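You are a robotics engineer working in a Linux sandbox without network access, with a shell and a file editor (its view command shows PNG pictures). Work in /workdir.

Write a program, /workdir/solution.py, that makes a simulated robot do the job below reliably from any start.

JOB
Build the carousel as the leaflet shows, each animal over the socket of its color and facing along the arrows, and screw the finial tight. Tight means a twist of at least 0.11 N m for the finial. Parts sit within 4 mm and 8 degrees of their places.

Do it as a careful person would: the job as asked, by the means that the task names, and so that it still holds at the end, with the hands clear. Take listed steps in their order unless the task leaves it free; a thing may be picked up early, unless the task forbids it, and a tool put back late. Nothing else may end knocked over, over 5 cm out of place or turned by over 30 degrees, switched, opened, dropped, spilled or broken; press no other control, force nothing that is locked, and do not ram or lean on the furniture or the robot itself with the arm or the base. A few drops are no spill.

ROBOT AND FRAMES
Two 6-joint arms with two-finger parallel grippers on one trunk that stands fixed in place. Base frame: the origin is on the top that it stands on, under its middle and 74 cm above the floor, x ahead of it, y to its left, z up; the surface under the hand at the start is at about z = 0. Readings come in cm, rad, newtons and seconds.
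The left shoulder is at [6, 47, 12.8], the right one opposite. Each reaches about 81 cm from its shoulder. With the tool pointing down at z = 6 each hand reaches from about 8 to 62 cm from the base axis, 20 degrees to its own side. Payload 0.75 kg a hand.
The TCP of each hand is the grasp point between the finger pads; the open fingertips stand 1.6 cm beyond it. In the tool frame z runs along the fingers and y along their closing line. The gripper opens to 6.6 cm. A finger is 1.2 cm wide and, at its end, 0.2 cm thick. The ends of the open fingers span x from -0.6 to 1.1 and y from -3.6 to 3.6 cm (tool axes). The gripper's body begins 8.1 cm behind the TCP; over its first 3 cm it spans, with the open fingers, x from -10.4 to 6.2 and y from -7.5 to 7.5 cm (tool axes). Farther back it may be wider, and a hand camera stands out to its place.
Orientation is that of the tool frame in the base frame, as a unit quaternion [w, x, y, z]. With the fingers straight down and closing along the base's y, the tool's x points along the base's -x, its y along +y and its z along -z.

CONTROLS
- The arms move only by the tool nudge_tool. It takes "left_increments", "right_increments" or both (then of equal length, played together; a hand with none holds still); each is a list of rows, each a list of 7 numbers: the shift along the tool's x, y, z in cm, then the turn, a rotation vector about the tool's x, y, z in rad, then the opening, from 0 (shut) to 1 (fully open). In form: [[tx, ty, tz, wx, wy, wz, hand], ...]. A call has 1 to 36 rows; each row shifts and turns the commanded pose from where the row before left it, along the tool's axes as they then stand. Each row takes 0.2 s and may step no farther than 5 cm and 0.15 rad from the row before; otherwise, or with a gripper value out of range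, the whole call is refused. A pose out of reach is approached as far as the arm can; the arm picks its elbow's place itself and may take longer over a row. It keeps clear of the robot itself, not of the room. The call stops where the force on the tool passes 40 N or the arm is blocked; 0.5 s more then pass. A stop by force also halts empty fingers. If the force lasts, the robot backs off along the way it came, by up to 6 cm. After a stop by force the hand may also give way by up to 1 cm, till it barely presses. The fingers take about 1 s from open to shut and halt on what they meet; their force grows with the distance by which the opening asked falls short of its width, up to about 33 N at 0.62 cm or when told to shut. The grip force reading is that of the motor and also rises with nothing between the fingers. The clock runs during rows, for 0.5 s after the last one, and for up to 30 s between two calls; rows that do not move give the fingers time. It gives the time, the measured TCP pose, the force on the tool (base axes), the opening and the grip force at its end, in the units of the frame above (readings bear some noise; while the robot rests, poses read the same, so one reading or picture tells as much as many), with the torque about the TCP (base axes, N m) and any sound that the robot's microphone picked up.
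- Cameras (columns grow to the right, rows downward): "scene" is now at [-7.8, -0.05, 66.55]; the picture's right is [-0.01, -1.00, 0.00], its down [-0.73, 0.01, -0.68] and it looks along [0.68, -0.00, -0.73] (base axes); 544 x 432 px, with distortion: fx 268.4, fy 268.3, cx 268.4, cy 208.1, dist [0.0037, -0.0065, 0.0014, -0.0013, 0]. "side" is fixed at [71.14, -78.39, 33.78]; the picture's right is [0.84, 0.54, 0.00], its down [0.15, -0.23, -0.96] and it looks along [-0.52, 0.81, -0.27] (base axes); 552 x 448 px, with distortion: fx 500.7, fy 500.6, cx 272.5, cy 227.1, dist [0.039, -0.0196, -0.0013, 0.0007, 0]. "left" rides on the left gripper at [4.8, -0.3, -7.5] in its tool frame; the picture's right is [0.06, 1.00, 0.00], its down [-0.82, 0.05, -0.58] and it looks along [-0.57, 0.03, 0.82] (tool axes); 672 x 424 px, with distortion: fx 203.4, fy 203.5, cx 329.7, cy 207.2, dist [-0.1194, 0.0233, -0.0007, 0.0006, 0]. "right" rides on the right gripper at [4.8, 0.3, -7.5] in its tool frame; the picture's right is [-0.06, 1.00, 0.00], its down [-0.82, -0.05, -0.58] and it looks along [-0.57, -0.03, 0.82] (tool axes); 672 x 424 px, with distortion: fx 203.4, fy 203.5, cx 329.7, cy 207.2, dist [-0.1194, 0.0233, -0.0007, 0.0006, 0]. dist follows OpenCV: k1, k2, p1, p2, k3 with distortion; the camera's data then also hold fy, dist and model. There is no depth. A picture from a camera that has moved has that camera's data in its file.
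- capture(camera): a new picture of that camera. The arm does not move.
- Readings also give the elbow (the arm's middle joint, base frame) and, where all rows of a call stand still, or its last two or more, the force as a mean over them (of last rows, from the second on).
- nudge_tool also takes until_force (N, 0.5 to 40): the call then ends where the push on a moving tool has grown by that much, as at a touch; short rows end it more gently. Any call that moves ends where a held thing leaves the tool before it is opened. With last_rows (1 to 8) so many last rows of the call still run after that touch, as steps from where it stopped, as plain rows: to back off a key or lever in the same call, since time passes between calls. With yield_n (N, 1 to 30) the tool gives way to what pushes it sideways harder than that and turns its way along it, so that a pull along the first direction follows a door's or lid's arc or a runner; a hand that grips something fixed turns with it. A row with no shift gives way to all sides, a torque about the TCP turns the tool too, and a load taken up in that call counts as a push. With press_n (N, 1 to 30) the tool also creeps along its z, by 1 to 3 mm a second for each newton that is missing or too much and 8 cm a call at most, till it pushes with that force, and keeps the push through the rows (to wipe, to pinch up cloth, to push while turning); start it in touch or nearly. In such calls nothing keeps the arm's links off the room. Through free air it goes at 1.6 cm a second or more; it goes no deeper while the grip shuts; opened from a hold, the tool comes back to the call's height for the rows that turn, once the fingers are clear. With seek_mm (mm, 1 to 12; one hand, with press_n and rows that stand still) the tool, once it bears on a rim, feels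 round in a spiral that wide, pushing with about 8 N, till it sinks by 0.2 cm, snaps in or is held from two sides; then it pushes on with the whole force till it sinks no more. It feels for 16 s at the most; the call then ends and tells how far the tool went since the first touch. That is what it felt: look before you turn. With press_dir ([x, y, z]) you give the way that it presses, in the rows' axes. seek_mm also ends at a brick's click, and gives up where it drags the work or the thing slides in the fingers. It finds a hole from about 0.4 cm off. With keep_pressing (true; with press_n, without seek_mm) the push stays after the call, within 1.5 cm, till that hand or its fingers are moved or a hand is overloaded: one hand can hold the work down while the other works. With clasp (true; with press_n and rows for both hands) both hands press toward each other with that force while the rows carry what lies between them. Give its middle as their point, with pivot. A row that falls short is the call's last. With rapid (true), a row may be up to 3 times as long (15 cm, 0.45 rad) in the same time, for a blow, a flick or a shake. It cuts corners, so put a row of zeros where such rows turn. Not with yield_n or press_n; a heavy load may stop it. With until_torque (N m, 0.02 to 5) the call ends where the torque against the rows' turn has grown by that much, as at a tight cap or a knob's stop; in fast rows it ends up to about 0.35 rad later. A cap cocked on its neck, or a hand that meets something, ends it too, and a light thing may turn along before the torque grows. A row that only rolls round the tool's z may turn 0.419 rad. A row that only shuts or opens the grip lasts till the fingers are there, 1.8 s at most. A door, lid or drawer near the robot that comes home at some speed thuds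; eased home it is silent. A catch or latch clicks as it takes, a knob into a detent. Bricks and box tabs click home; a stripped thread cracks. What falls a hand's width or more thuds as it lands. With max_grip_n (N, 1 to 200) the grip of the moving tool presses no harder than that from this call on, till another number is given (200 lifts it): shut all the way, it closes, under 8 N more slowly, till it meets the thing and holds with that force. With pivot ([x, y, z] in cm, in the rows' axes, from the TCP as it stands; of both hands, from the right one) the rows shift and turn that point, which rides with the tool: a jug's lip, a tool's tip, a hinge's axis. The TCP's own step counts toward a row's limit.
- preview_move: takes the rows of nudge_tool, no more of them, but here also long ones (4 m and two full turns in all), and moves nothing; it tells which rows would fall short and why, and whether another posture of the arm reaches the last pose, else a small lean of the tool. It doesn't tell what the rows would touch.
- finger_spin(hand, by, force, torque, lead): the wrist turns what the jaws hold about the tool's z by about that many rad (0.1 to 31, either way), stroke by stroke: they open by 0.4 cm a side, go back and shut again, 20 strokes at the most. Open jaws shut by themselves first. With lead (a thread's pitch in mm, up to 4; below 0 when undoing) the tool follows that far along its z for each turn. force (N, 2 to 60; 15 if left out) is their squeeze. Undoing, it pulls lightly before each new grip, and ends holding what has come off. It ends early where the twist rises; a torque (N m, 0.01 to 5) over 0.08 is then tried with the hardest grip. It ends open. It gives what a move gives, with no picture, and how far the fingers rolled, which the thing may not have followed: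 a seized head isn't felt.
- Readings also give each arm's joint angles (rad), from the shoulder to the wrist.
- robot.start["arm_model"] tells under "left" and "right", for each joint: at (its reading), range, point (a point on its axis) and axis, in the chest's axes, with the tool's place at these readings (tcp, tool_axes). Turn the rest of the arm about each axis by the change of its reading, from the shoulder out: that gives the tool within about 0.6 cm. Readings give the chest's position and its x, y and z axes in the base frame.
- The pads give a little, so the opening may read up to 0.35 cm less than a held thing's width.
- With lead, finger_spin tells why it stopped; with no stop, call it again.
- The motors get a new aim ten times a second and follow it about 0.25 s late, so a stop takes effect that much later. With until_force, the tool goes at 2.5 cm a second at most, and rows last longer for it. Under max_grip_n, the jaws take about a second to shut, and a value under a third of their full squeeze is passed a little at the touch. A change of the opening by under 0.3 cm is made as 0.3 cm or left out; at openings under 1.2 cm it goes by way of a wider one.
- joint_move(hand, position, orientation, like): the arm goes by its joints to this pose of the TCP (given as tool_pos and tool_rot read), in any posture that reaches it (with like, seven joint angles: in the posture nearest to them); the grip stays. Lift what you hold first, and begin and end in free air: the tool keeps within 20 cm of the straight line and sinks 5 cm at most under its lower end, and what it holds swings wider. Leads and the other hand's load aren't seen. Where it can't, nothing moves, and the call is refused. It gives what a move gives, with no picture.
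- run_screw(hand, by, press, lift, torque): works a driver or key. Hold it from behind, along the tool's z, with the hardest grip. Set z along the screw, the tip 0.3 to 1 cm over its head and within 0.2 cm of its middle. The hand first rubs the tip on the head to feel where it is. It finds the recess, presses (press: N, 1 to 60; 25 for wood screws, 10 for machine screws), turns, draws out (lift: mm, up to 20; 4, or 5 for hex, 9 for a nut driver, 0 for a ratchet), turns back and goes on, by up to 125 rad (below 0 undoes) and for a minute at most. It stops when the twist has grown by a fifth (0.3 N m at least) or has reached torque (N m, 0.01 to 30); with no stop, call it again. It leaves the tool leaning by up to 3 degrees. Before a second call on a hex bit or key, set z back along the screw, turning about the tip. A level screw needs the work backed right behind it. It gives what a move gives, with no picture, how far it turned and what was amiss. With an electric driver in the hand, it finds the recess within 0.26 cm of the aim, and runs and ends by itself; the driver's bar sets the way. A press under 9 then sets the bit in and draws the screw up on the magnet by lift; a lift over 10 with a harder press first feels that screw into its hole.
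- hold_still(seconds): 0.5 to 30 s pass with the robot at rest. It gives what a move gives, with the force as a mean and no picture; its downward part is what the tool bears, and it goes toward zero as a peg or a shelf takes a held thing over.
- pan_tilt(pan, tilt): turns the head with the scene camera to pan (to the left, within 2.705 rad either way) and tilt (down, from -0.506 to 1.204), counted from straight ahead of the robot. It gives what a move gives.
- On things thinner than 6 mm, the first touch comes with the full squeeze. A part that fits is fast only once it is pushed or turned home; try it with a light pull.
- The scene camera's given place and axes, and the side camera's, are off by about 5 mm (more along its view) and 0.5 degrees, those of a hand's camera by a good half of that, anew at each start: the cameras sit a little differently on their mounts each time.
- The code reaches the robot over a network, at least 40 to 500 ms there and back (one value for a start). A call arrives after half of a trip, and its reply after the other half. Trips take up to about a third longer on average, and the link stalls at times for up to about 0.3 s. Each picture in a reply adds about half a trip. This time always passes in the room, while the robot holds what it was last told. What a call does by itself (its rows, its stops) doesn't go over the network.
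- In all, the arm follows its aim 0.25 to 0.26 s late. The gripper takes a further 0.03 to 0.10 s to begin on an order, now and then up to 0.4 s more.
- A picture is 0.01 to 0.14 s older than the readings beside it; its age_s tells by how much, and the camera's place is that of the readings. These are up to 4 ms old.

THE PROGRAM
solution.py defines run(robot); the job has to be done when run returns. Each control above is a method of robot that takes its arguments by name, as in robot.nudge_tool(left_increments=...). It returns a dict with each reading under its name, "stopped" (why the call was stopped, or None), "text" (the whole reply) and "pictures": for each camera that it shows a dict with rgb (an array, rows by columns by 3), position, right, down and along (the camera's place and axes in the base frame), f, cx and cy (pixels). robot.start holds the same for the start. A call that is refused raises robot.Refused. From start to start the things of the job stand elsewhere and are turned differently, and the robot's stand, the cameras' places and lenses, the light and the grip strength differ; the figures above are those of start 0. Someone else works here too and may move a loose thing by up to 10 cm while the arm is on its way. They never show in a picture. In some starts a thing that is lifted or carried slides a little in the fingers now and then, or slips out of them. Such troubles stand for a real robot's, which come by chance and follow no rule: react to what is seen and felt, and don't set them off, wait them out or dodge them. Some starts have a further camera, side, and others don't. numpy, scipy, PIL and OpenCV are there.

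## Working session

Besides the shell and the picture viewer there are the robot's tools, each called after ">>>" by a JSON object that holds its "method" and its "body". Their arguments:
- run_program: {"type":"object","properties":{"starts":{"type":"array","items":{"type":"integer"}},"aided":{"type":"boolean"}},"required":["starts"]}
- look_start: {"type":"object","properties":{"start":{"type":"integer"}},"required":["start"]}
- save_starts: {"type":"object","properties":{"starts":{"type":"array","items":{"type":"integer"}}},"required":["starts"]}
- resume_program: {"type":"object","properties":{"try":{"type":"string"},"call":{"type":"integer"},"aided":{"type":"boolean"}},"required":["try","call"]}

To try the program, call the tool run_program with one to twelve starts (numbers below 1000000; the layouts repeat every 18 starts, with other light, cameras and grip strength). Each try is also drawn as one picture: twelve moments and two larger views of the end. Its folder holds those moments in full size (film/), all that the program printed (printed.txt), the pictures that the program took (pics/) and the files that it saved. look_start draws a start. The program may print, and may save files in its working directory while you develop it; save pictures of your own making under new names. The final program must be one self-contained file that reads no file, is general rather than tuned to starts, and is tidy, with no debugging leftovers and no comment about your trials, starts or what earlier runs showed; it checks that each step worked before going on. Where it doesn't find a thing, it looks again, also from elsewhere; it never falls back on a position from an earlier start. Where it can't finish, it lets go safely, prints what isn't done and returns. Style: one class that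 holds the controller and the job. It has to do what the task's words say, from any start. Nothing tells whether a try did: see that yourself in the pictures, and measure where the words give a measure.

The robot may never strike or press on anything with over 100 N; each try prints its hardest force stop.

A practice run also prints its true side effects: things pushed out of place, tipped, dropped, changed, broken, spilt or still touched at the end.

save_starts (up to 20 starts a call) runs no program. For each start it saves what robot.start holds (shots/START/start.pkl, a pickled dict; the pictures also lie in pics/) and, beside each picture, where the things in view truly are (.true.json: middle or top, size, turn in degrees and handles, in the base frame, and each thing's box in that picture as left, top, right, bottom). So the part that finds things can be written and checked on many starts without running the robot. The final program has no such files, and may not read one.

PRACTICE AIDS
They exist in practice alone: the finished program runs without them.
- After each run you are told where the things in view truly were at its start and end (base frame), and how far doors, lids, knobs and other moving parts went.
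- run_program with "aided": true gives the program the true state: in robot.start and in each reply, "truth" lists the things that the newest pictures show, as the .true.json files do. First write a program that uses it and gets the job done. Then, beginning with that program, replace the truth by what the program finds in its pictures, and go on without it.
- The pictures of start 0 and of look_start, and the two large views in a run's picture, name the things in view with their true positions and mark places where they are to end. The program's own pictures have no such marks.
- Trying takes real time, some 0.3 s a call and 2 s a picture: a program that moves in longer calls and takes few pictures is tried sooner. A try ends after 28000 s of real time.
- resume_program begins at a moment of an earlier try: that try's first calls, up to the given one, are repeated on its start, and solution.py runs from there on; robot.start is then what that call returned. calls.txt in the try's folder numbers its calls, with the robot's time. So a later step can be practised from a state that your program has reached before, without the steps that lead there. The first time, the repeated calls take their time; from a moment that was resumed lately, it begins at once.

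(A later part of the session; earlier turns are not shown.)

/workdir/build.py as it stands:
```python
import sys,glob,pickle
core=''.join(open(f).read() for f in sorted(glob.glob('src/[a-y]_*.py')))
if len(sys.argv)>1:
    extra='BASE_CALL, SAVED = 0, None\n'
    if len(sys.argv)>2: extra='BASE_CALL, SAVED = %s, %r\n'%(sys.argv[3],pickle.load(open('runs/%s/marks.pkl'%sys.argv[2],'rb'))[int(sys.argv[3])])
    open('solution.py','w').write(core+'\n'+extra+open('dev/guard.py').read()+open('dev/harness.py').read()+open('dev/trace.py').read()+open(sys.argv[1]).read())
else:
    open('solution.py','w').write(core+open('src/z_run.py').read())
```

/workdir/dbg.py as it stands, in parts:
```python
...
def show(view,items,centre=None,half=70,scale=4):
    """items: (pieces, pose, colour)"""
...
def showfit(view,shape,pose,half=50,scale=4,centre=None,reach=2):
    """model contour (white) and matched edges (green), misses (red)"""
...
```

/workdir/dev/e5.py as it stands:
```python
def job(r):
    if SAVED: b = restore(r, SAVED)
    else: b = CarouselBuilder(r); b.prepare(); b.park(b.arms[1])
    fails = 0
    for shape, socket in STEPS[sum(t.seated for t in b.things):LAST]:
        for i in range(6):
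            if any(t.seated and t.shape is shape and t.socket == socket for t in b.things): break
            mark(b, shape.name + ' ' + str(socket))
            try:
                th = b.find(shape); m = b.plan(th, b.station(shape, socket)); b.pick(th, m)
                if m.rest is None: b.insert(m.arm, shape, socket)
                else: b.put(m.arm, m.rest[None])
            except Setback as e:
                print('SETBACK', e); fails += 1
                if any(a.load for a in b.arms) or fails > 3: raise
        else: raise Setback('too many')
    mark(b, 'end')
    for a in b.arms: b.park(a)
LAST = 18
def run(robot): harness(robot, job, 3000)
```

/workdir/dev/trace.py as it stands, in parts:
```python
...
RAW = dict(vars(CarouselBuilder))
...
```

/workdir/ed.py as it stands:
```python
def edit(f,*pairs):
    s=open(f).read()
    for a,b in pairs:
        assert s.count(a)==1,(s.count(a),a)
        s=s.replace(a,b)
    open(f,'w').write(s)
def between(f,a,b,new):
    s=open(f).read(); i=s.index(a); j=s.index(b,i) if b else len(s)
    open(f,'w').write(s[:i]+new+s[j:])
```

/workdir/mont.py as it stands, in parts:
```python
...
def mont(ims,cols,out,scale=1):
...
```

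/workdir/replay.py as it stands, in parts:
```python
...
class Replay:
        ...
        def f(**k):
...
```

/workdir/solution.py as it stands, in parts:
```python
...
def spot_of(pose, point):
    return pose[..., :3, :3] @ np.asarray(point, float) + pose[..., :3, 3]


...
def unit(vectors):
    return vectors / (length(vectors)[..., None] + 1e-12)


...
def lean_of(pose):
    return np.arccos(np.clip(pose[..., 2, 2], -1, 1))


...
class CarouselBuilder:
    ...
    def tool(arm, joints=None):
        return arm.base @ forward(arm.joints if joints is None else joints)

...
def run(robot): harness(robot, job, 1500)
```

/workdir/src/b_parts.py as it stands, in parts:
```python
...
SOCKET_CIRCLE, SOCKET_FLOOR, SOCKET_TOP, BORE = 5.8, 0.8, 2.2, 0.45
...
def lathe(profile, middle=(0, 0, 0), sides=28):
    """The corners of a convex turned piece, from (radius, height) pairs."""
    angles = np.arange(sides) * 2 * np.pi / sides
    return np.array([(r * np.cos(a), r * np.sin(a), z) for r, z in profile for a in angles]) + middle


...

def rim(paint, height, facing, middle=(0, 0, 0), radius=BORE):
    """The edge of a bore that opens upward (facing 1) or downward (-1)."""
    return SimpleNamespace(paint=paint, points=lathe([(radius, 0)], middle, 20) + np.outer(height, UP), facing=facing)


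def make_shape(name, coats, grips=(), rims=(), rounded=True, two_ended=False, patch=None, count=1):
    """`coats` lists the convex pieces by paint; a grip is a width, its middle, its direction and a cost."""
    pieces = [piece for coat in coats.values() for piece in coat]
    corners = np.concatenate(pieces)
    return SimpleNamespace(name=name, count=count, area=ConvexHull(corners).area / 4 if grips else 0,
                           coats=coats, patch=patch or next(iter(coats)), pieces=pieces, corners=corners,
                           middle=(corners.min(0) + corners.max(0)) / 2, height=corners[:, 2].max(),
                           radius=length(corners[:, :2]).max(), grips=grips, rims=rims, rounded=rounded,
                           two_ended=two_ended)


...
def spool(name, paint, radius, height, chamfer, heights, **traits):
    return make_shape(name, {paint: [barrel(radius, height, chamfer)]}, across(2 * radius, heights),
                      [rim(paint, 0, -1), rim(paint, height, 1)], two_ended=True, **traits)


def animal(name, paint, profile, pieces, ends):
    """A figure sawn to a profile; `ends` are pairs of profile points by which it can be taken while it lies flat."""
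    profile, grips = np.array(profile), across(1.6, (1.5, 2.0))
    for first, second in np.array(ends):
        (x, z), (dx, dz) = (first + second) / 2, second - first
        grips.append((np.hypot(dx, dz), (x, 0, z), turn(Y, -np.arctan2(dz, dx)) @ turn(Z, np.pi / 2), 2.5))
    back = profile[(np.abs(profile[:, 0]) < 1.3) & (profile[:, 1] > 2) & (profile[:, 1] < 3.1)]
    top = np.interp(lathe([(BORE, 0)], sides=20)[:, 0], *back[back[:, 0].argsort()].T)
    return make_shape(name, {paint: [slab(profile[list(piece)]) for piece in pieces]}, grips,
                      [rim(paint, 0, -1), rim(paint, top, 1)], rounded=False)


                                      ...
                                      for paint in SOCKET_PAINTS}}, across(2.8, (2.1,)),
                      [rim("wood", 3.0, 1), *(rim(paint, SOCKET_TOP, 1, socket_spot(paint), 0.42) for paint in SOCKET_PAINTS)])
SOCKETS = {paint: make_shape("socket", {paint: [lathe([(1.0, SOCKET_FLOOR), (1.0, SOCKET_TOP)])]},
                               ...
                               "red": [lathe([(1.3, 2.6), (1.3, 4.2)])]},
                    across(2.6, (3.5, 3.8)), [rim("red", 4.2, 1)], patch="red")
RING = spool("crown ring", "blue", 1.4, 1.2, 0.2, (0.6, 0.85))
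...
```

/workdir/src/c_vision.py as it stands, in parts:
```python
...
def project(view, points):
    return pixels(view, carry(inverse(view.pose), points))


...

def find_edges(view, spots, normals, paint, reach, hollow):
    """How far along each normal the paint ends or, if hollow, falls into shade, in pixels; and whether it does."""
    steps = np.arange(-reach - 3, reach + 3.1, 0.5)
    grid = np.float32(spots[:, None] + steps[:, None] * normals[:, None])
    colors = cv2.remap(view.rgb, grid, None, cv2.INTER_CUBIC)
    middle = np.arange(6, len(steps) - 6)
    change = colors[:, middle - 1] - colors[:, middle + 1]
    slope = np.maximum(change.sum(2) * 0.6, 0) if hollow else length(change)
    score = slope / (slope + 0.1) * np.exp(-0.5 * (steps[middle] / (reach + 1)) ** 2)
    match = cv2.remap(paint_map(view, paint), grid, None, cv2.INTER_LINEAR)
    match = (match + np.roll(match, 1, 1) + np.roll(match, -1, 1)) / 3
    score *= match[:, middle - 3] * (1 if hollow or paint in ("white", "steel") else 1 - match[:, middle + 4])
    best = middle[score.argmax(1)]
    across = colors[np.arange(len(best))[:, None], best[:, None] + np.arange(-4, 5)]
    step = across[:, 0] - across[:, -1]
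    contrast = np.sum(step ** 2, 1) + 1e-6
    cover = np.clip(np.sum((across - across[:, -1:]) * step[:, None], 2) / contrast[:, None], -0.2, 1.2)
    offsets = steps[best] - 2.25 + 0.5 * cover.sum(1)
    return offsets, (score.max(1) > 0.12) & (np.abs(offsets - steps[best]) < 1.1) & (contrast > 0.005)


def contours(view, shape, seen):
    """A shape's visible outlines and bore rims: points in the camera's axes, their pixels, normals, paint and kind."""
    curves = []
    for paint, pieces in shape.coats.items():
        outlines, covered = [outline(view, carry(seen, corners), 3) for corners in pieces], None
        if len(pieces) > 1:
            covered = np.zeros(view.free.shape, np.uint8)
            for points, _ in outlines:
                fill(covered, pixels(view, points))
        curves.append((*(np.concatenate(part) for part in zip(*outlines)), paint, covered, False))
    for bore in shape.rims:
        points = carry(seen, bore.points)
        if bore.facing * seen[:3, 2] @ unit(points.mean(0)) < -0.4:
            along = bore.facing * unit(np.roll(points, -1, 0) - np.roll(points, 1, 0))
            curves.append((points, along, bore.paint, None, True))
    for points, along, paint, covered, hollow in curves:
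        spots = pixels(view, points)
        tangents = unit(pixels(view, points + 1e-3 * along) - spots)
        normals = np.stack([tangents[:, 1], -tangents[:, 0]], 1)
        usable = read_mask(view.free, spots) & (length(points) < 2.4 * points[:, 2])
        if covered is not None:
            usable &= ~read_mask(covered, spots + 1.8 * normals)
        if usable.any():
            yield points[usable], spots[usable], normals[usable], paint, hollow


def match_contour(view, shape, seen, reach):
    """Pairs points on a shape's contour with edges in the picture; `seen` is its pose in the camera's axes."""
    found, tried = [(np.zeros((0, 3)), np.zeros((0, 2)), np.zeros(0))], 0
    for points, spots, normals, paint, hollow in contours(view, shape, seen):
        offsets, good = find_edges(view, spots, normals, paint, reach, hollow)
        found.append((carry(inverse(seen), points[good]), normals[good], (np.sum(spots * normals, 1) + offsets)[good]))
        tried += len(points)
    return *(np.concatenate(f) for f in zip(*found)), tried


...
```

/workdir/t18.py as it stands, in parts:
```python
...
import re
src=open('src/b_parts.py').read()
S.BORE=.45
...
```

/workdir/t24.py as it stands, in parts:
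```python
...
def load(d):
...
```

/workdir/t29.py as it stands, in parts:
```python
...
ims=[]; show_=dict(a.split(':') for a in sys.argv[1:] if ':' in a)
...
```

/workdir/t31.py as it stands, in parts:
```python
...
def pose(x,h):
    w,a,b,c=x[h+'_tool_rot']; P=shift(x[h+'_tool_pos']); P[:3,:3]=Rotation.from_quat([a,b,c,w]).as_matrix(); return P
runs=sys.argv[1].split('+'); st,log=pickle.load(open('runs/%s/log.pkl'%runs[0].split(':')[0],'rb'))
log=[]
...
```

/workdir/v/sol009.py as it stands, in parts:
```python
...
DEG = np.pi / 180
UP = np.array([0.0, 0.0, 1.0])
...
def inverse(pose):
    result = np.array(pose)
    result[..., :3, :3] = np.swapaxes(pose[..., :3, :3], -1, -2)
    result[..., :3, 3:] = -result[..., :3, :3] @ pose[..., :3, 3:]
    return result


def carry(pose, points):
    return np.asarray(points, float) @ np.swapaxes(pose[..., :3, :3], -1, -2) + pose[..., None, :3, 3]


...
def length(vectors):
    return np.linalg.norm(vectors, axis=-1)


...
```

```bash
cd /workdir && cat > t34.py <<'EOF'
# aiming errors against the truth: python3 t34.py RUN
import sys,importlib.util,io,contextlib,pickle,numpy as np
from replay import Replay
d='runs/'+sys.argv[1]
sp=importlib.util.spec_from_file_location('old',d+'/solution.py'); M=importlib.util.module_from_spec(sp); sp.loader.exec_module(M)
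st,log=pickle.load(open(d+'/log.pkl','rb'))
org=np.array(eval(sys.argv[2])) if len(sys.argv)>2 else np.array([34.5,4.5,0])
B=M.CarouselBuilder; F=B.feel; SM=B.sight_mouth; out=[]; f=lambda v:'['+' '.join('%5.1f'%x for x in v)+']'
def near(b,p,key):
    T=[t for t in b.robot.log[-1][2].get('truth',[]) if key in t['name']]
    if not T: return None
    t=min(T,key=lambda t:np.linalg.norm(np.array(t['centre'])-org-p)); return t if np.linalg.norm(np.array(t['centre'])-org-p)<1.5 else None
def feel(b,arm):
    v=F(b,arm); sh=arm.load.shape; P=v.tool@arm.hold; p=M.spot_of(P,sh.middle); t=near(b,p,sh.name.split()[-1])
    if t: out.append('%4d %s %-11s held err %s lean %.0f/%s sh %.2f slant %.0f'%(len(b.robot.log),arm.name[0],sh.name,f((p-t['centre']+org)*10),M.lean_of(P)/M.DEG,t.get('tilt'),arm.share,np.degrees(np.arccos(M.unit(v.pose[:3,3]-P[:3,3])[2]))))
    return v
def sm(b,v,s):
    r=SM(b,v,s); m=r[0]
    t=near(b,m-[0,0,4.6],'pole') if s.socket and s.shape is not M.POLE else None
    if t: out.append('       mouth err %s tilt %s sh %.2f ray %s'%(f((m-[0,0,4.6]-t['centre']+org)*10),t.get('tilt'),r[1],f((m-v.pose[:3,3])/(m-v.pose[:3,3])[2]*10)))
    return r
B.feel=feel; B.sight_mouth=sm; M.guard=lambda s:None
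with contextlib.redirect_stdout(io.StringIO()): M.run(Replay(d))
print('\n'.join(out))
EOF
python3 t34.py 012_start4
```

```text
  60 l washer      held err [ -2.2   0.6   6.1] lean 11/1 sh 0.62 slant 18
  62 l washer      held err [ -0.4   0.5   2.6] lean 1/11 sh 0.61 slant 28
  65 l washer      held err [ -0.5   0.3   1.4] lean 1/9 sh 0.59 slant 27
  91 l platform    held err [ -0.2   0.9   0.6] lean 0/0 sh 0.72 slant 15
  94 l platform    held err [ -1.0   0.8   0.7] lean 1/1 sh 0.73 slant 15
  96 l platform    held err [ -1.5   0.4   0.6] lean 0/1 sh 0.74 slant 15
 127 l teal drum   held err [ -1.2   0.8   0.1] lean 1/0 sh 0.85 slant 14
 130 l teal drum   held err [ -0.5   0.3   0.2] lean 1/0 sh 0.65 slant 15
 132 l teal drum   held err [ -0.8   0.6  -0.8] lean 0/1 sh 0.75 slant 14
 166 l yellow drum held err [ -1.3   1.3   0.3] lean 1/1 sh 0.90 slant 16
 169 l yellow drum held err [ -1.1   0.2  -0.3] lean 0/1 sh 0.90 slant 14
 171 l yellow drum held err [ -0.8   0.7   0.4] lean 0/1 sh 0.92 slant 13
 192 l pole        held err [ -2.0  -0.8  -0.2] lean 8/1 sh 0.40 slant 8
 194 l pole        held err [ -0.2   1.1   1.0] lean 7/8 sh 0.69 slant 19
 197 l pole        held err [ -0.7   1.6   1.3] lean 0/1 sh 0.93 slant 12
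 214 l pole        held err [ -1.2   1.0   1.0] lean 0/1 sh 0.81 slant 12
 216 l pole        held err [ -0.6   1.6   1.2] lean 0/1 sh 0.91 slant 12
 250 l pole        held err [ -0.3   0.8   1.6] lean 1/0 sh 0.87 slant 12
 253 l pole        held err [ -0.8   1.1   1.6] lean 1/1 sh 0.92 slant 13
 275 l pole        held err [ -0.4   1.3  -0.1] lean 1/1 sh 0.72 slant 11
 277 l pole        held err [ -0.6   1.1  -0.2] lean 1/1 sh 0.86 slant 12
 281 l pole        held err [ -0.7   0.4  -0.3] lean 0/0 sh 0.80 slant 11
 294 l pole        held err [ -1.4   1.6  -0.3] lean 0/1 sh 0.85 slant 12
 299 l pole        held err [ -1.0   0.5   0.4] lean 1/1 sh 0.84 slant 12
 323 l pole        held err [ -0.7   1.0   1.0] lean 2/1 sh 0.91 slant 12
 325 l pole        held err [ -1.1  -0.4   0.6] lean 2/1 sh 0.81 slant 11
 327 l pole        held err [ -1.1  -0.0   0.4] lean 1/2 sh 0.83 slant 9
 344 l pole        held err [ -0.1  -0.7   1.1] lean 1/1 sh 0.85 slant 11
 346 l pole        held err [ -1.1  -0.1   0.2] lean 1/3 sh 0.73 slant 9
 379 l pole        held err [ -0.6  -0.1   1.1] lean 1/2 sh 0.84 slant 10
 382 l pole        held err [ -0.8   0.8   0.5] lean 1/1 sh 0.94 slant 10
 401 l pole        held err [ -1.2   1.0   0.2] lean 2/2 sh 0.93 slant 12
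 404 l pole        held err [ -0.2  -0.7   0.3] lean 2/1 sh 0.94 slant 12
 406 l pole        held err [  0.1   0.1  -0.3] lean 0/1 sh 0.79 slant 10
 433 l short bead  held err [ -0.9   1.5   0.1] lean 2/0 sh 0.66 slant 11
 436 l short bead  held err [ -1.5   0.3  -0.7] lean 8/2 sh 0.62 slant 9
       mouth err [ -1.2   0.4  -0.0] tilt 0 sh 0.68 ray [ -0.5   0.7  10.0]
 438 l short bead  held err [ -1.7   0.7  -0.9] lean 8/7 sh 0.60 slant 17
 471 r short bead  held err [ -1.9  -0.8   0.5] lean 2/1 sh 0.69 slant 12
 473 r short bead  held err [ -0.5  -1.5   1.0] lean 3/1 sh 0.56 slant 11
       mouth err [ -0.8  -1.1  -0.0] tilt 0 sh 0.74 ray [  1.1   0.3  10.0]
 475 r short bead  held err [ -0.3  -0.9   1.3] lean 0/4 sh 0.56 slant 9
 490 r short bead  held err [ -0.6  -1.0   1.0] lean 0/4 sh 0.58 slant 8
       mouth err [ -0.7  -0.7  -0.0] tilt 0 sh 0.79 ray [  0.6  -0.9  10.0]
 492 r short bead  held err [ -0.3  -1.1   2.1] lean 0/4 sh 0.51 slant 8
       mouth err [ -0.8  -1.0   0.0] tilt 0 sh 0.78 ray [  0.5   1.0  10.0]
       mouth err [ -0.7  -1.3   0.0] tilt 0 sh 0.73 ray [  0.1   1.4  10.0]
       mouth err [ -0.8  -1.2   0.0] tilt 0 sh 0.79 ray [  0.2   1.4  10.0]
 640 r long bead   held err [  0.1   0.2   0.7] lean 0/1 sh 0.83 slant 9
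 643 r long bead   held err [ -0.2  -1.6   1.0] lean 1/1 sh 0.71 slant 9
       mouth err [ -1.0   0.2  -0.0] tilt 0 sh 0.65 ray [  1.2  -0.3  10.0]
 645 r long bead   held err [ -0.8  -1.7   1.4] lean 1/2 sh 0.74 slant 8
 665 l rabbit      held err [ -0.9   2.9   1.2] lean 89/90 sh 0.65 slant 17
 667 l rabbit      held err [  0.1   1.9   1.5] lean 1/0 sh 0.71 slant 73
 683 l rabbit      held err [ -0.1   0.6   0.6] lean 1/0 sh 0.79 slant 9
 685 l rabbit      held err [ -1.1   1.3   0.5] lean 1/0 sh 0.79 slant 9
       mouth err [ -0.3   0.7   0.0] tilt 0 sh 0.95 ray [ -3.9  -2.7  10.0]
 688 l rabbit      held err [ -0.8   1.2  -0.2] lean 0/0 sh 0.76 slant 10
 716 r duck        held err [ -1.4  -0.9   1.8] lean 1/0 sh 0.88 slant 22
 718 r duck        held err [ -1.4  -0.5   0.6] lean 0/1 sh 0.92 slant 24
 738 l duck        held err [ -2.5   0.3  -0.8] lean 0/1 sh 0.83 slant 8
 741 l duck        held err [  0.7   0.9  -2.0] lean 8/1 sh 0.75 slant 9
       mouth err [ -0.8   0.8  -0.0] tilt 0 sh 0.92 ray [ -3.0  -2.4  10.0]
 743 l duck        held err [  0.4   1.4  -2.2] lean 1/9 sh 0.76 slant 2
 753 l duck        held err [  0.8   0.5  -2.1] lean 1/9 sh 0.71 slant 3
       mouth err [ -0.9   1.0  -0.0] tilt 0 sh 0.76 ray [ -1.8  -1.9  10.0]
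 755 l duck        held err [  0.3   1.4  -2.4] lean 1/10 sh 0.77 slant 2
 800 l duck        held err [  0.3   0.6  -2.7] lean 1/9 sh 0.74 slant 3
       mouth err [ -1.1   0.0  -0.0] tilt 1 sh 0.65 ray [ -1.3  -1.5  10.0]
 802 l duck        held err [  0.4   1.3  -2.4] lean 0/10 sh 0.76 slant 2
       mouth err [ -0.9   0.7   0.0] tilt 0 sh 0.93 ray [ -2.8   2.8  10.0]
 942 r whale       held err [ -0.0  -1.6   0.4] lean 2/1 sh 0.82 slant 9
 945 r whale       held err [ -0.1  -1.6   0.9] lean 0/2 sh 0.83 slant 11
       mouth err [ -1.1   0.4  -0.0] tilt 0 sh 0.81 ray [ -0.8  -3.8  10.0]
 947 r whale       held err [  0.2  -1.4   0.8] lean 0/1 sh 0.78 slant 10
 967 r canopy      held err [ -1.7  -1.7   1.2] lean 0/0 sh 0.72 slant 13
 969 r canopy      held err [ -0.7  -1.4   0.9] lean 1/1 sh 0.73 slant 13
 972 r canopy      held err [ -1.4  -1.6   1.6] lean 1/1 sh 0.62 slant 12
 988 r canopy      held err [ -1.7  -1.3   1.1] lean 2/2 sh 0.65 slant 12
 991 r canopy      held err [ -0.5  -2.0   1.2] lean 0/0 sh 0.62 slant 14
1032 r canopy      held err [ -1.2  -1.7   1.9] lean 7/7 sh 0.61 slant 15
1035 r canopy      held err [ -1.2  -2.2   1.7] lean 1/0 sh 0.60 slant 9
1071 r crown ring  held err [ -1.5  -1.0   0.4] lean 0/0 sh 0.74 slant 10
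1073 r crown ring  held err [ -0.3  -1.5   0.7] lean 1/1 sh 0.70 slant 11
1078 r crown ring  held err [ -0.4  -1.1  -0.2] lean 1/0 sh 0.80 slant 10
```

```bash
cd /workdir && python3 build.py dev/e5.py && python3 - <<'EOF'
from t24 import *; from dbg import *; from solution import *
V=load('012_start4'); ims=[]
for c in (60,62,130,433,436,473,521,643,738,741,945,1073):
    v=V[c]; a=v.arm; P=v.tool@a.hold; p=project(v,[spot_of(P,a.load.shape.middle)])[0]
    im=show(v,[],p,50,3); cv2.putText(im,'%d'%c,(5,20),0,.7,(0,255,255),2); ims.append(im)
mont(ims,4,'v/a.png')
EOF
cat dbg.py t29.py
```

```text
from mont import mont
import cv2,numpy as np
import solution as S
def show(view,items,centre=None,half=70,scale=4):
    """items: (pieces, pose, colour)"""
    im=(np.clip(view.rgb,0,1)**.8*255).astype(np.uint8)[...,::-1]
    if centre is None: x0=y0=0; x1,y1=im.shape[1],im.shape[0]
    else:
        c=np.int32(np.clip(centre,half,np.array(im.shape[1::-1])-half)); x0,y0=c-half; x1,y1=c+half
    im=cv2.resize(im[y0:y1,x0:x1],None,fx=scale,fy=scale,interpolation=cv2.INTER_CUBIC)
    for pieces,pose,col in items:
        for p in pieces:
            u=S.pixels(view,S.outline(view,S.carry(S.inverse(view.pose)@pose,p),2)[0])
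            for a in (u-[x0,y0]+.5)*scale-.5:
                if np.all(np.abs(a)<5000): cv2.circle(im,tuple(np.int32(np.rint(a)).tolist()),1 if scale>2 else 0,col,-1)
    return im
def showfit(view,shape,pose,half=50,scale=4,centre=None,reach=2):
    """model contour (white) and matched edges (green), misses (red)"""
    seen=S.inverse(view.pose)@pose
    if centre is None: centre=S.project(view,[S.spot_of(pose,shape.middle)])[0]
    im=show(view,[],centre,half,scale); c=np.int32(np.clip(centre,half,np.array(view.rgb.shape[1::-1])-half)); o=c-half
    P=lambda u:tuple(np.int32(np.rint((u-o+.5)*scale-.5)).tolist())
    for pts,spots,normals,paint,hollow in S.contours(view,shape,seen):
        off,good=S.find_edges(view,spots,normals,paint,reach,hollow)
        for u,n,d,g in zip(spots,normals,off,good):
            cv2.circle(im,P(u),1,(255,255,255) if g else (0,0,255),-1)
            if g: cv2.line(im,P(u),P(u+n*d),(0,255,0),1)
    return im
# re-run feel on recorded views
from t24 import *; from dbg import *; from solution import *; import solution as S, time
ims=[]; show_=dict(a.split(':') for a in sys.argv[1:] if ':' in a)
for a in sys.argv[1:]:
    run=a.split(':')[0]; V=load(run); calls=sorted(V); hold=None; line=''
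    for i,c in enumerate(calls[:-1]):
        v=V[c]
        if v.by!='feel':
            if hold is not None: print(line)
            hold=None; continue
        a=v.arm; b=v.b; old=next(x for x in V[calls[i+1]].b.arms if x.name==a.name)
        if hold is None: line='%s %-10s'%(run[-2:],a.load.shape.name)
        else: a.hold=hold
        h0=a.hold; b.look=lambda arm:v; free=v.free.copy()
        try: S.RAW['feel'](b,a)
        except Setback as e: line+=' %d LOST'%c; continue
        hold=a.hold; v.free=free
        line+=' | %d %.2f ry%3.0f d%s'%(c,a.share,untwist(hold@inverse(h0))[4]/DEG,S._f((hold-old.hold)[:3,3]*10))
        if str(c) in show_.get(run,'').split(','):
            im=showfit(v,a.load.shape,v.tool@hold,50,4,(336,195)); cv2.putText(im,str(c),(5,20),0,.7,(0,255,255),2); ims.append(im)
if ims: mont(ims,4,'v/a.png')
```

View /workdir/v/a.png

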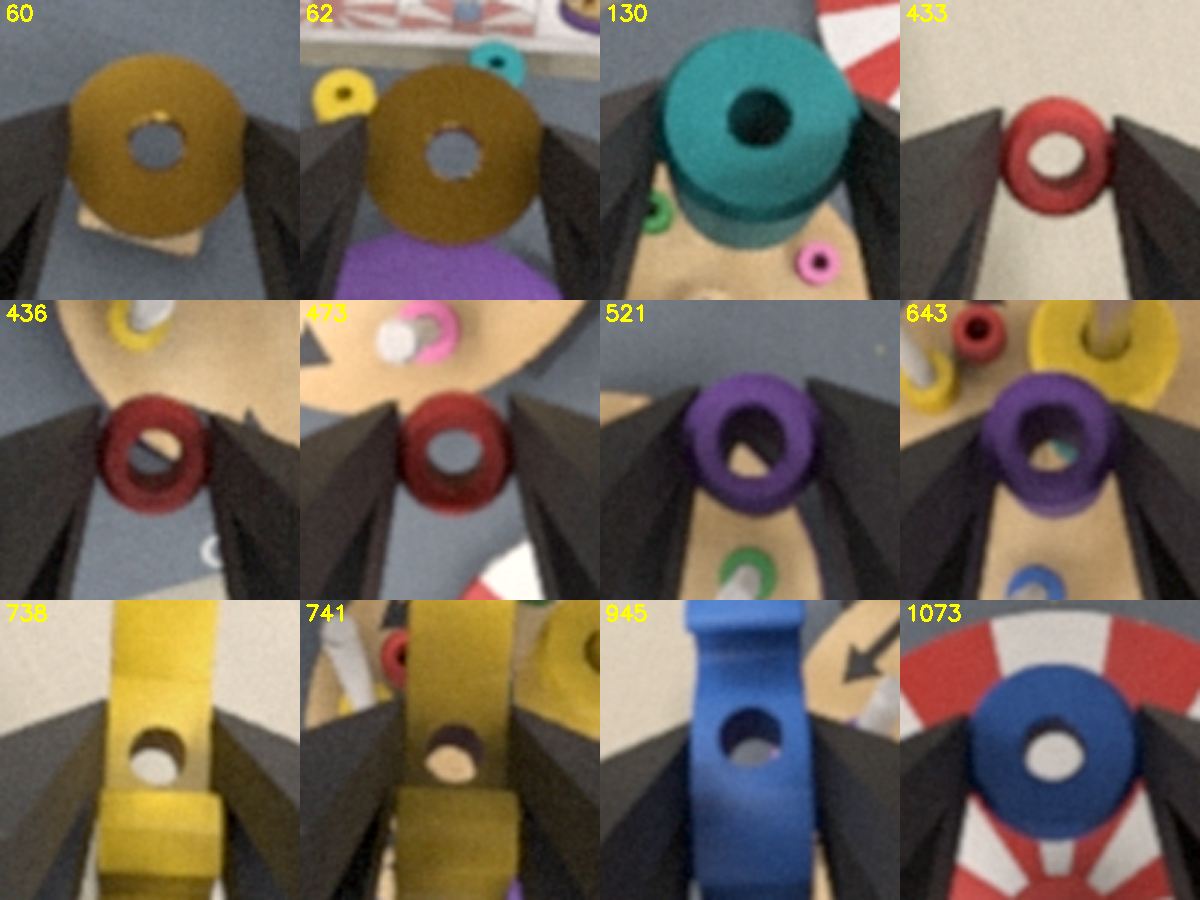

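```bash
cd /workdir && python3 - <<'EOF'
from ed import *
between('src/b_parts.py','def rim(','def make_shape','''def rim(paint, height, facing, middle=(0, 0, 0), radius=BORE, beyond=None):
    """The edge of a bore that opens upward (facing 1) or downward (-1); `beyond` is the height of its other end."""
    ring = lathe([(radius, 0)], middle, 24)
    return SimpleNamespace(paint=paint, facing=facing, points=ring + np.outer(height, UP),
                           beyond=None if beyond is None else ring + np.outer(beyond, UP))


def through(paint, height):
    """Both edges of a bore that runs right through a part."""
    return [rim(paint, 0, -1, beyond=height), rim(paint, height, 1, beyond=0)]


''')
edit('src/b_parts.py',
("[rim(paint, 0, -1), rim(paint, height, 1)], two_ended", "through(paint, height), two_ended"),
("lathe([(BORE, 0)], sides=20)", "lathe([(BORE, 0)], sides=24)"),
("[rim(paint, 0, -1), rim(paint, top, 1)], rounded", "through(paint, top), rounded"),
('[rim("wood", 3.0, 1), *', '[*through("wood", 3.0), *'),
('[rim("red", 4.2, 1)], patch', 'through("red", 4.2), patch'))
between('src/c_vision.py','    for bore in shape.rims:','    for points, along, paint, covered, hollow in curves:','''    eye = inverse(seen)[:3, 3]
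    for bore in shape.rims:
        if bore.facing * unit(eye - bore.points.mean(0))[2] > 0.4:
            along = bore.facing * unit(np.roll(bore.points, -1, 0) - np.roll(bore.points, 1, 0)) @ seen[:3, :3].T
            edges = [(bore.points, np.ones(len(along), bool), True)]
            if bore.beyond is not None:
                clear = passes(eye, bore.points, bore.beyond)
                edges = [(bore.points, ~clear, True), (bore.points, clear, False), (bore.beyond, passes(eye, bore.beyond, bore.points), False)]
            curves += [(carry(seen, points[chosen]), along[chosen], bore.paint, None, hollow) for points, chosen, hollow in edges]
''')
edit('src/c_vision.py',('def contours(','''def passes(eye, points, ring):
    """Whether the lines from an eye through points pass through the other end of a bore."""
    hits = eye + (points - eye) * (ring[:, 2:].mean() - eye[2]) / (points[:, 2:] - eye[2] + 1e-9)
    return length(hits[:, :2]) < BORE


def contours('''))
EOF
cat > t35.py <<'EOF'
# re-run feel on recorded views against the truth: python3 t35.py RUN[:calls] ...
from t24 import *; from dbg import *; from solution import *; import solution as S, time
ims=[]; show_=dict(a.split(':') for a in sys.argv[1:] if ':' in a); E=[]; quiet='q' in sys.argv
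ORG={6:(34.5,-0.5),9:(29.5,-0.5),10:(29.5,-0.5),11:(29.5,-0.5),13:(29.5,-0.5)}
for a in sys.argv[1:]:
    if a=='q': continue
    run=a.split(':')[0]; V=load(run); calls=sorted(V); hold=None; line=''; log=pickle.load(open('runs/%s/log.pkl'%run,'rb'))[1]
    org=np.r_[ORG.get(int(run.split('start')[1])%18,(34.5,4.5)),0]
    for i,c in enumerate(calls[:-1]):
        v=V[c]
        if v.by!='feel':
            if hold is not None and not quiet: print(line)
            hold=None; continue
        a=v.arm; b=v.b; sh=a.load.shape
        if hold is None: line='%s %-10s'%(run[-2:],sh.name); a.share=0
        else: a.hold=hold; a.share=share
        h0=a.hold; b.look=lambda arm:v; free=v.free.copy()
        try: S.RAW['feel'](b,a)
        except Setback as e: line+=' %d LOST'%c; continue
        hold=a.hold; share=a.share; v.free=free; P=v.tool@hold; p=spot_of(P,sh.middle)
        T=[t for t in log[c-1][2].get('truth',[]) if sh.name.split()[-1] in t['name'] and length(t['centre']-org-p)<1.5]
        line+=' | %d %.2f'%(c,a.share)
        if T:
            le=lean_of(P)/DEG; tl=T[0].get('tilt') or 0; tl=min(tl,180-tl) if sh.two_ended else tl
            line+=' %.0f/%d z%.0f'%(le,tl,(p-T[0]['centre'])[2]*10); E.append((abs(le-tl),abs((p-T[0]['centre'])[2]*10),a.share))
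        if str(c) in show_.get(run,'').split(','):
            im=showfit(v,sh,P,50,4,(336,195)); cv2.putText(im,str(c),(5,20),0,.7,(0,255,255),2); ims.append(im)
E=np.array(E); print(len(E),'mean',E.mean(0),'lean>3:',(E[:,0]>3).sum(),'z>2.5:',(E[:,1]>2.5).sum())
if ims: mont(ims,4,'v/a.png')
EOF
python3 build.py dev/e5.py && python3 t35.py 012_start4:60,62,130,433,436,473,521,643,738,741,945,1073 012_start9 012_start0
```

```text
t4 washer     | 60 0.63 3/1 z3 | 62 0.57 9/11 z-1 | 65 0.58 9/9 z-2
t4 platform   | 91 0.73 0/0 z1 | 94 0.73 1/1 z1 | 96 0.73 0/1 z1
t4 teal drum  | 127 0.83 0/0 z0 | 130 0.68 2/0 z-0 | 132 0.75 0/1 z-1
t4 yellow drum | 166 0.89 1/1 z0 | 169 0.91 0/1 z-0 | 171 0.92 0/1 z1
t4 pole       | 192 0.63 1/1 z1 | 194 0.69 8/8 z1 | 197 0.71 1/1 z1 | 214 0.76 0/1 z1 | 216 0.74 0/1 z1 | 250 0.75 0/0 z1 | 253 0.73 1/1 z1
t4 pole       | 275 0.79 1/1 z-0 | 277 0.88 1/1 z-0 | 281 0.79 0/0 z-0 | 294 0.83 0/1 z-0 | 299 0.85 1/1 z1
t4 pole       | 323 0.73 2/1 z1 | 325 0.71 1/1 z0 | 327 0.79 2/2 z0 | 344 0.73 1/1 z1 | 346 0.78 3/3 z-0 | 379 0.73 1/2 z1 | 382 0.82 1/1 z1
t4 pole       | 401 0.86 3/2 z0 | 404 0.88 1/1 z0 | 406 0.84 1/1 z-0
t4 short bead | 433 0.70 3/0 z0 | 436 0.58 1/2 z0 | 438 0.49 10/7 z1
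t4 short bead | 471 0.73 3/1 z1 | 473 0.57 3/1 z1 | 475 0.57 1/4 z1 | 490 0.60 1/4 z1 | 492 0.50 0/4 z2
t4 long bead  | 519 0.49 | 521 0.54 | 527 0.50 | 541 0.56 | 544 0.49 | 591 0.53 | 594 0.49
t4 long bead  | 640 0.90 0/1 z1 | 643 0.58 2/1 z2 | 645 0.57 0/2 z2
t4 rabbit     | 665 0.67 89/90 z1 | 667 0.71 1/0 z1
t4 rabbit     | 683 0.82 1/0 z1 | 685 0.78 1/0 z0 | 688 0.76 1/0 z-0
t4 duck       | 716 0.88 2/0 z2 | 718 0.89 0/1 z1
t4 duck       | 738 0.81 1/1 z-1 | 741 0.63 1/1 z-1 | 743 0.70 7/9 z-1 | 753 0.65 6/9 z-1 | 755 0.69 7/10 z-1 | 800 0.67 6/9 z-2 | 802 0.66 7/10 z-1
t4 snail      | 888 0.89 | 890 0.88
t4 snail      | 913 0.64 | 915 0.43 | 917 0.46
t4 whale      | 942 0.82 2/1 z0 | 945 0.80 0/2 z1 | 947 0.76 1/1 z1
t4 canopy     | 967 0.75 0/0 z1 | 969 0.79 1/1 z1 | 972 0.70 1/1 z2 | 988 0.66 2/2 z1 | 991 0.70 0/0 z1 | 1032 0.63 7/7 z2 | 1035 0.67 1/0 z2
t9 washer     | 58 0.73 1/0 z0 | 61 0.73 1/1 z0 | 63 0.72 0/2 z1 | 73 0.74 0/3 z1 | 75 0.73 1/4 z0
t9 platform   | 101 0.73 0/0 z1 | 104 0.72 2/2 z1 | 106 0.74 0/0 z1
t9 teal drum  | 150 0.83 0/1 z1 | 153 0.61 1/1 z0 | 155 0.64 1/1 z1
t9 yellow drum | 172 0.95 1/1 z1 | 175 0.90 0/1 z0 | 178 0.93 0/1 z1
t9 pole       | 202 0.81 0/1 z0 | 205 0.93 1/1 z0 | 207 0.89 1/1 z-0
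t9 pole       | 226 0.87 0/0 z-1 | 229 0.85 1/1 z0 | 232 0.93 19/19 z-0
t9 pole       | 256 0.73 1/1 z1 | 258 0.85 1/1 z1 | 260 0.75 0/1 z1
t9 pole       | 275 0.71 1/1 z0 | 278 0.71 2/2 z0 | 280 0.78 0/0 z0
t9 short bead | 323 0.72 2/1 z-0 | 326 0.61 1/2 z0 | 328 0.58 9/7 z1
t9 short bead | 365 0.58 3/1 z1 | 367 0.52 2/1 z1 | 369 0.49 7/10 z1
t9 long bead  | 397 0.67 2/1 z-1 | 400 0.61 0/1 z0 | 403 0.57 1/1 z1
t9 long bead  | 428 0.60 | 430 0.55 | 432 0.54 | 448 0.55 | 450 0.51
t9 rabbit     | 485 0.79 1/0 z-0 | 487 0.58 0/1 z1 | 490 0.57 1/1 z1
t9 duck       | 524 0.77 3/1 z-1 | 527 0.59 2/2 z-0 | 531 0.67 2/3 z-0 | 546 0.66 3/3 z-1 | 549 0.70 2/4 z-1
121 mean [0.95 0.86 0.72] lean>3: 8 z>2.5: 4
```

View /workdir/v/a.png

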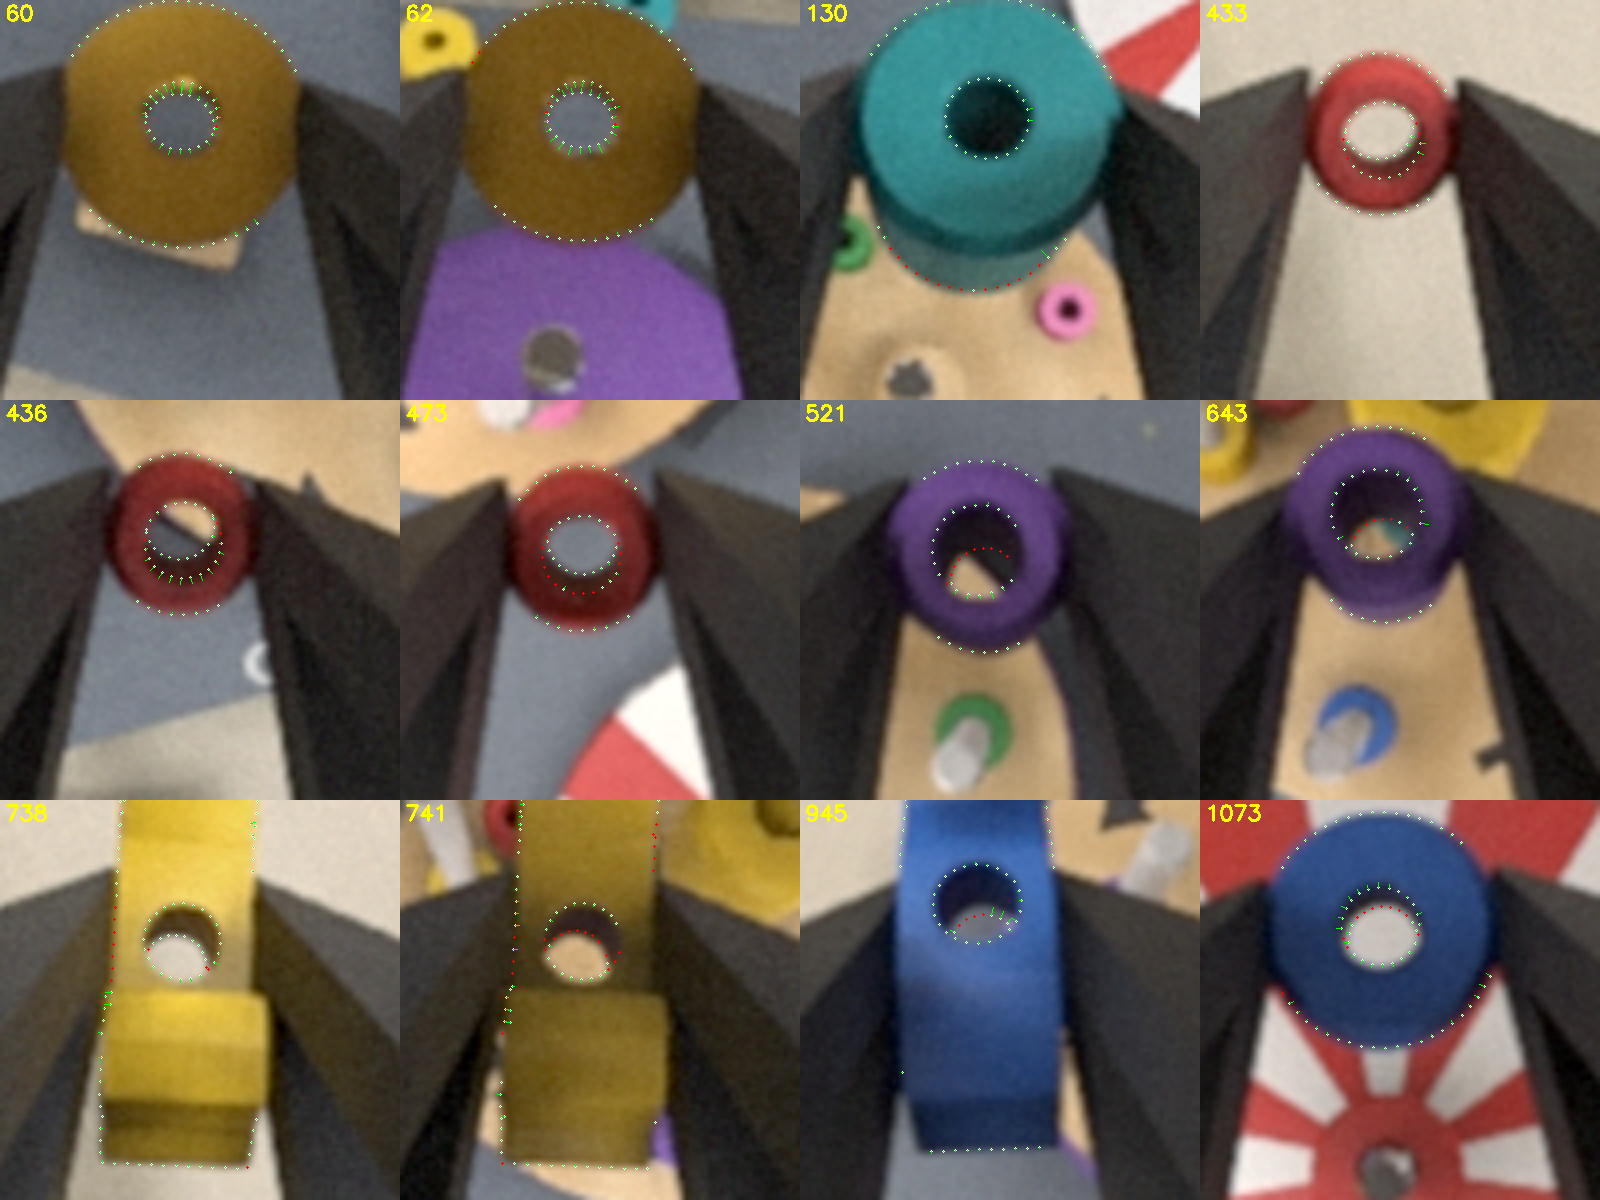

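```bash
cd /workdir && python3 - <<'EOF'
from ed import *
edit('src/c_vision.py',
('''def find_edges(view, spots, normals, paint, reach, hollow):
    """How far along each normal the paint ends or, if hollow, falls into shade, in pixels; and whether it does."""''',
'''def find_edges(view, spots, normals, paint, reach, shade):
    """How far along each normal an edge lies, in pixels, and whether there is one.

    At the edge the paint ends (shade 0) or falls into shade (1), or the shade ends (-1).
    """'''),
("np.maximum(change.sum(2) * 0.6, 0) if hollow else", "np.maximum(change.sum(2) * 0.6 * shade, 0) if shade else"),
('''    score *= match[:, middle - 3] * (1 if hollow or paint in ("white", "steel") else 1 - match[:, middle + 4])
''','''    if shade >= 0:
        score *= match[:, middle - 3]
    if shade <= 0 and paint not in ("white", "steel"):
        score *= 1 - match[:, middle + 4]
'''),
('''def passes(eye, points, ring):
    """Whether the lines from an eye through points pass through the other end of a bore."""
    hits = eye + (points - eye) * (ring[:, 2:].mean() - eye[2]) / (points[:, 2:] - eye[2] + 1e-9)
    return length(hits[:, :2]) < BORE
''','''def leeway(eye, points, ring):
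    """How far inside the other end of a bore the lines from an eye through points pass."""
    hits = eye + (points - eye) * (ring[:, 2:].mean() - eye[2]) / (points[:, 2:] - eye[2] + 1e-9)
    return BORE - length(hits[:, :2])
'''),
("paint, covered, False))", "paint, covered, 0))"),
("np.ones(len(along), bool), True)]", "np.ones(len(along), bool), 1)]"),
('''                clear = passes(eye, bore.points, bore.beyond)
                edges = [(bore.points, ~clear, True), (bore.points, clear, False), (bore.beyond, passes(eye, bore.beyond, bore.points), False)]
            curves += [(carry(seen, points[chosen]), along[chosen], bore.paint, None, hollow) for points, chosen, hollow in edges]
    for points, along, paint, covered, hollow in curves:''',
'''                near, far = leeway(eye, bore.points, bore.beyond), leeway(eye, bore.beyond, bore.points)
                edges = [(bore.points, near < -0.13, 1), (bore.points, near > 0, 0),
                         (bore.beyond, far > 0.1, -1), (bore.beyond, (far > 0) & (far <= 0.1), 0)]
            curves += [(carry(seen, points[chosen]), along[chosen], bore.paint, None, shade) for points, chosen, shade in edges]
    for points, along, paint, covered, shade in curves:'''),
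("normals[usable], paint, hollow", "normals[usable], paint, shade"),
("""    for points, spots, normals, paint, hollow in contours(view, shape, seen):
        offsets, good = find_edges(view, spots, normals, paint, reach, hollow)""",
"""    for points, spots, normals, paint, shade in contours(view, shape, seen):
        offsets, good = find_edges(view, spots, normals, paint, reach, shade)"""))
EOF
python3 build.py dev/e5.py && python3 t35.py 012_start4:60,433,436,438,473,492,521,643,741,743,915,1073 012_start9 012_start0 | grep -v "pole\|drum\|platf"
```

```text
t4 washer     | 60 0.66 3/1 z3 | 62 0.65 6/11 z1 | 65 0.62 5/9 z-1
t4 short bead | 433 0.74 3/0 z0 | 436 0.62 1/2 z0 | 438 0.53 10/7 z0
t4 short bead | 471 0.77 3/1 z1 | 473 0.64 3/1 z1 | 475 0.67 0/4 z1 | 490 0.66 1/4 z0 | 492 0.63 0/4 z2
t4 long bead  | 519 0.65 | 521 0.59 | 527 0.61 | 541 0.63 | 544 0.65 | 591 0.60 | 594 0.65
t4 long bead  | 640 0.90 0/1 z1 | 643 0.65 1/1 z1 | 645 0.68 0/2 z2
t4 rabbit     | 665 0.67 89/90 z1 | 667 0.71 1/0 z1
t4 rabbit     | 683 0.88 1/0 z1 | 685 0.84 1/0 z0 | 688 0.84 1/0 z-0
t4 duck       | 716 0.88 2/0 z2 | 718 0.89 0/1 z1
t4 duck       | 738 0.82 1/1 z-1 | 741 0.72 1/1 z-0 | 743 0.77 9/9 z-0 | 753 0.70 8/9 z-0 | 755 0.77 10/10 z-0 | 800 0.71 9/9 z-1 | 802 0.74 10/10 z-0
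t4 snail      | 888 0.89 | 890 0.88
t4 snail      | 913 0.66 | 915 0.42 | 917 0.49
t4 whale      | 942 0.84 0/1 z-0 | 945 0.82 2/2 z0 | 947 0.81 2/1 z0
t4 canopy     | 967 0.75 0/0 z1 | 969 0.79 1/1 z1 | 972 0.70 1/1 z2 | 988 0.66 2/2 z1 | 991 0.70 0/0 z1 | 1032 0.64 7/7 z2 | 1035 0.67 1/0 z2
t9 washer     | 58 0.80 1/0 z0 | 61 0.84 1/1 z0 | 63 0.80 0/2 z1 | 73 0.83 0/3 z1 | 75 0.80 1/4 z0
t9 short bead | 323 0.77 2/1 z-0 | 326 0.67 1/2 z0 | 328 0.64 10/7 z1
t9 short bead | 365 0.65 3/1 z1 | 367 0.60 2/1 z1 | 369 0.52 8/10 z0
t9 long bead  | 397 0.78 1/1 z-1 | 400 0.68 0/1 z0 | 403 0.69 1/1 z1
t9 long bead  | 428 0.73 | 430 0.71 | 432 0.67 | 448 0.70 | 450 0.69
t9 rabbit     | 485 0.85 1/0 z-0 | 487 0.62 0/1 z1 | 490 0.59 1/1 z1
t9 duck       | 524 0.85 1/1 z-0 | 527 0.66 1/2 z1 | 531 0.80 2/3 z1 | 546 0.77 3/3 z1 | 549 0.86 3/4 z0
121 mean [0.91 0.73 0.75] lean>3: 9 z>2.5: 2
```

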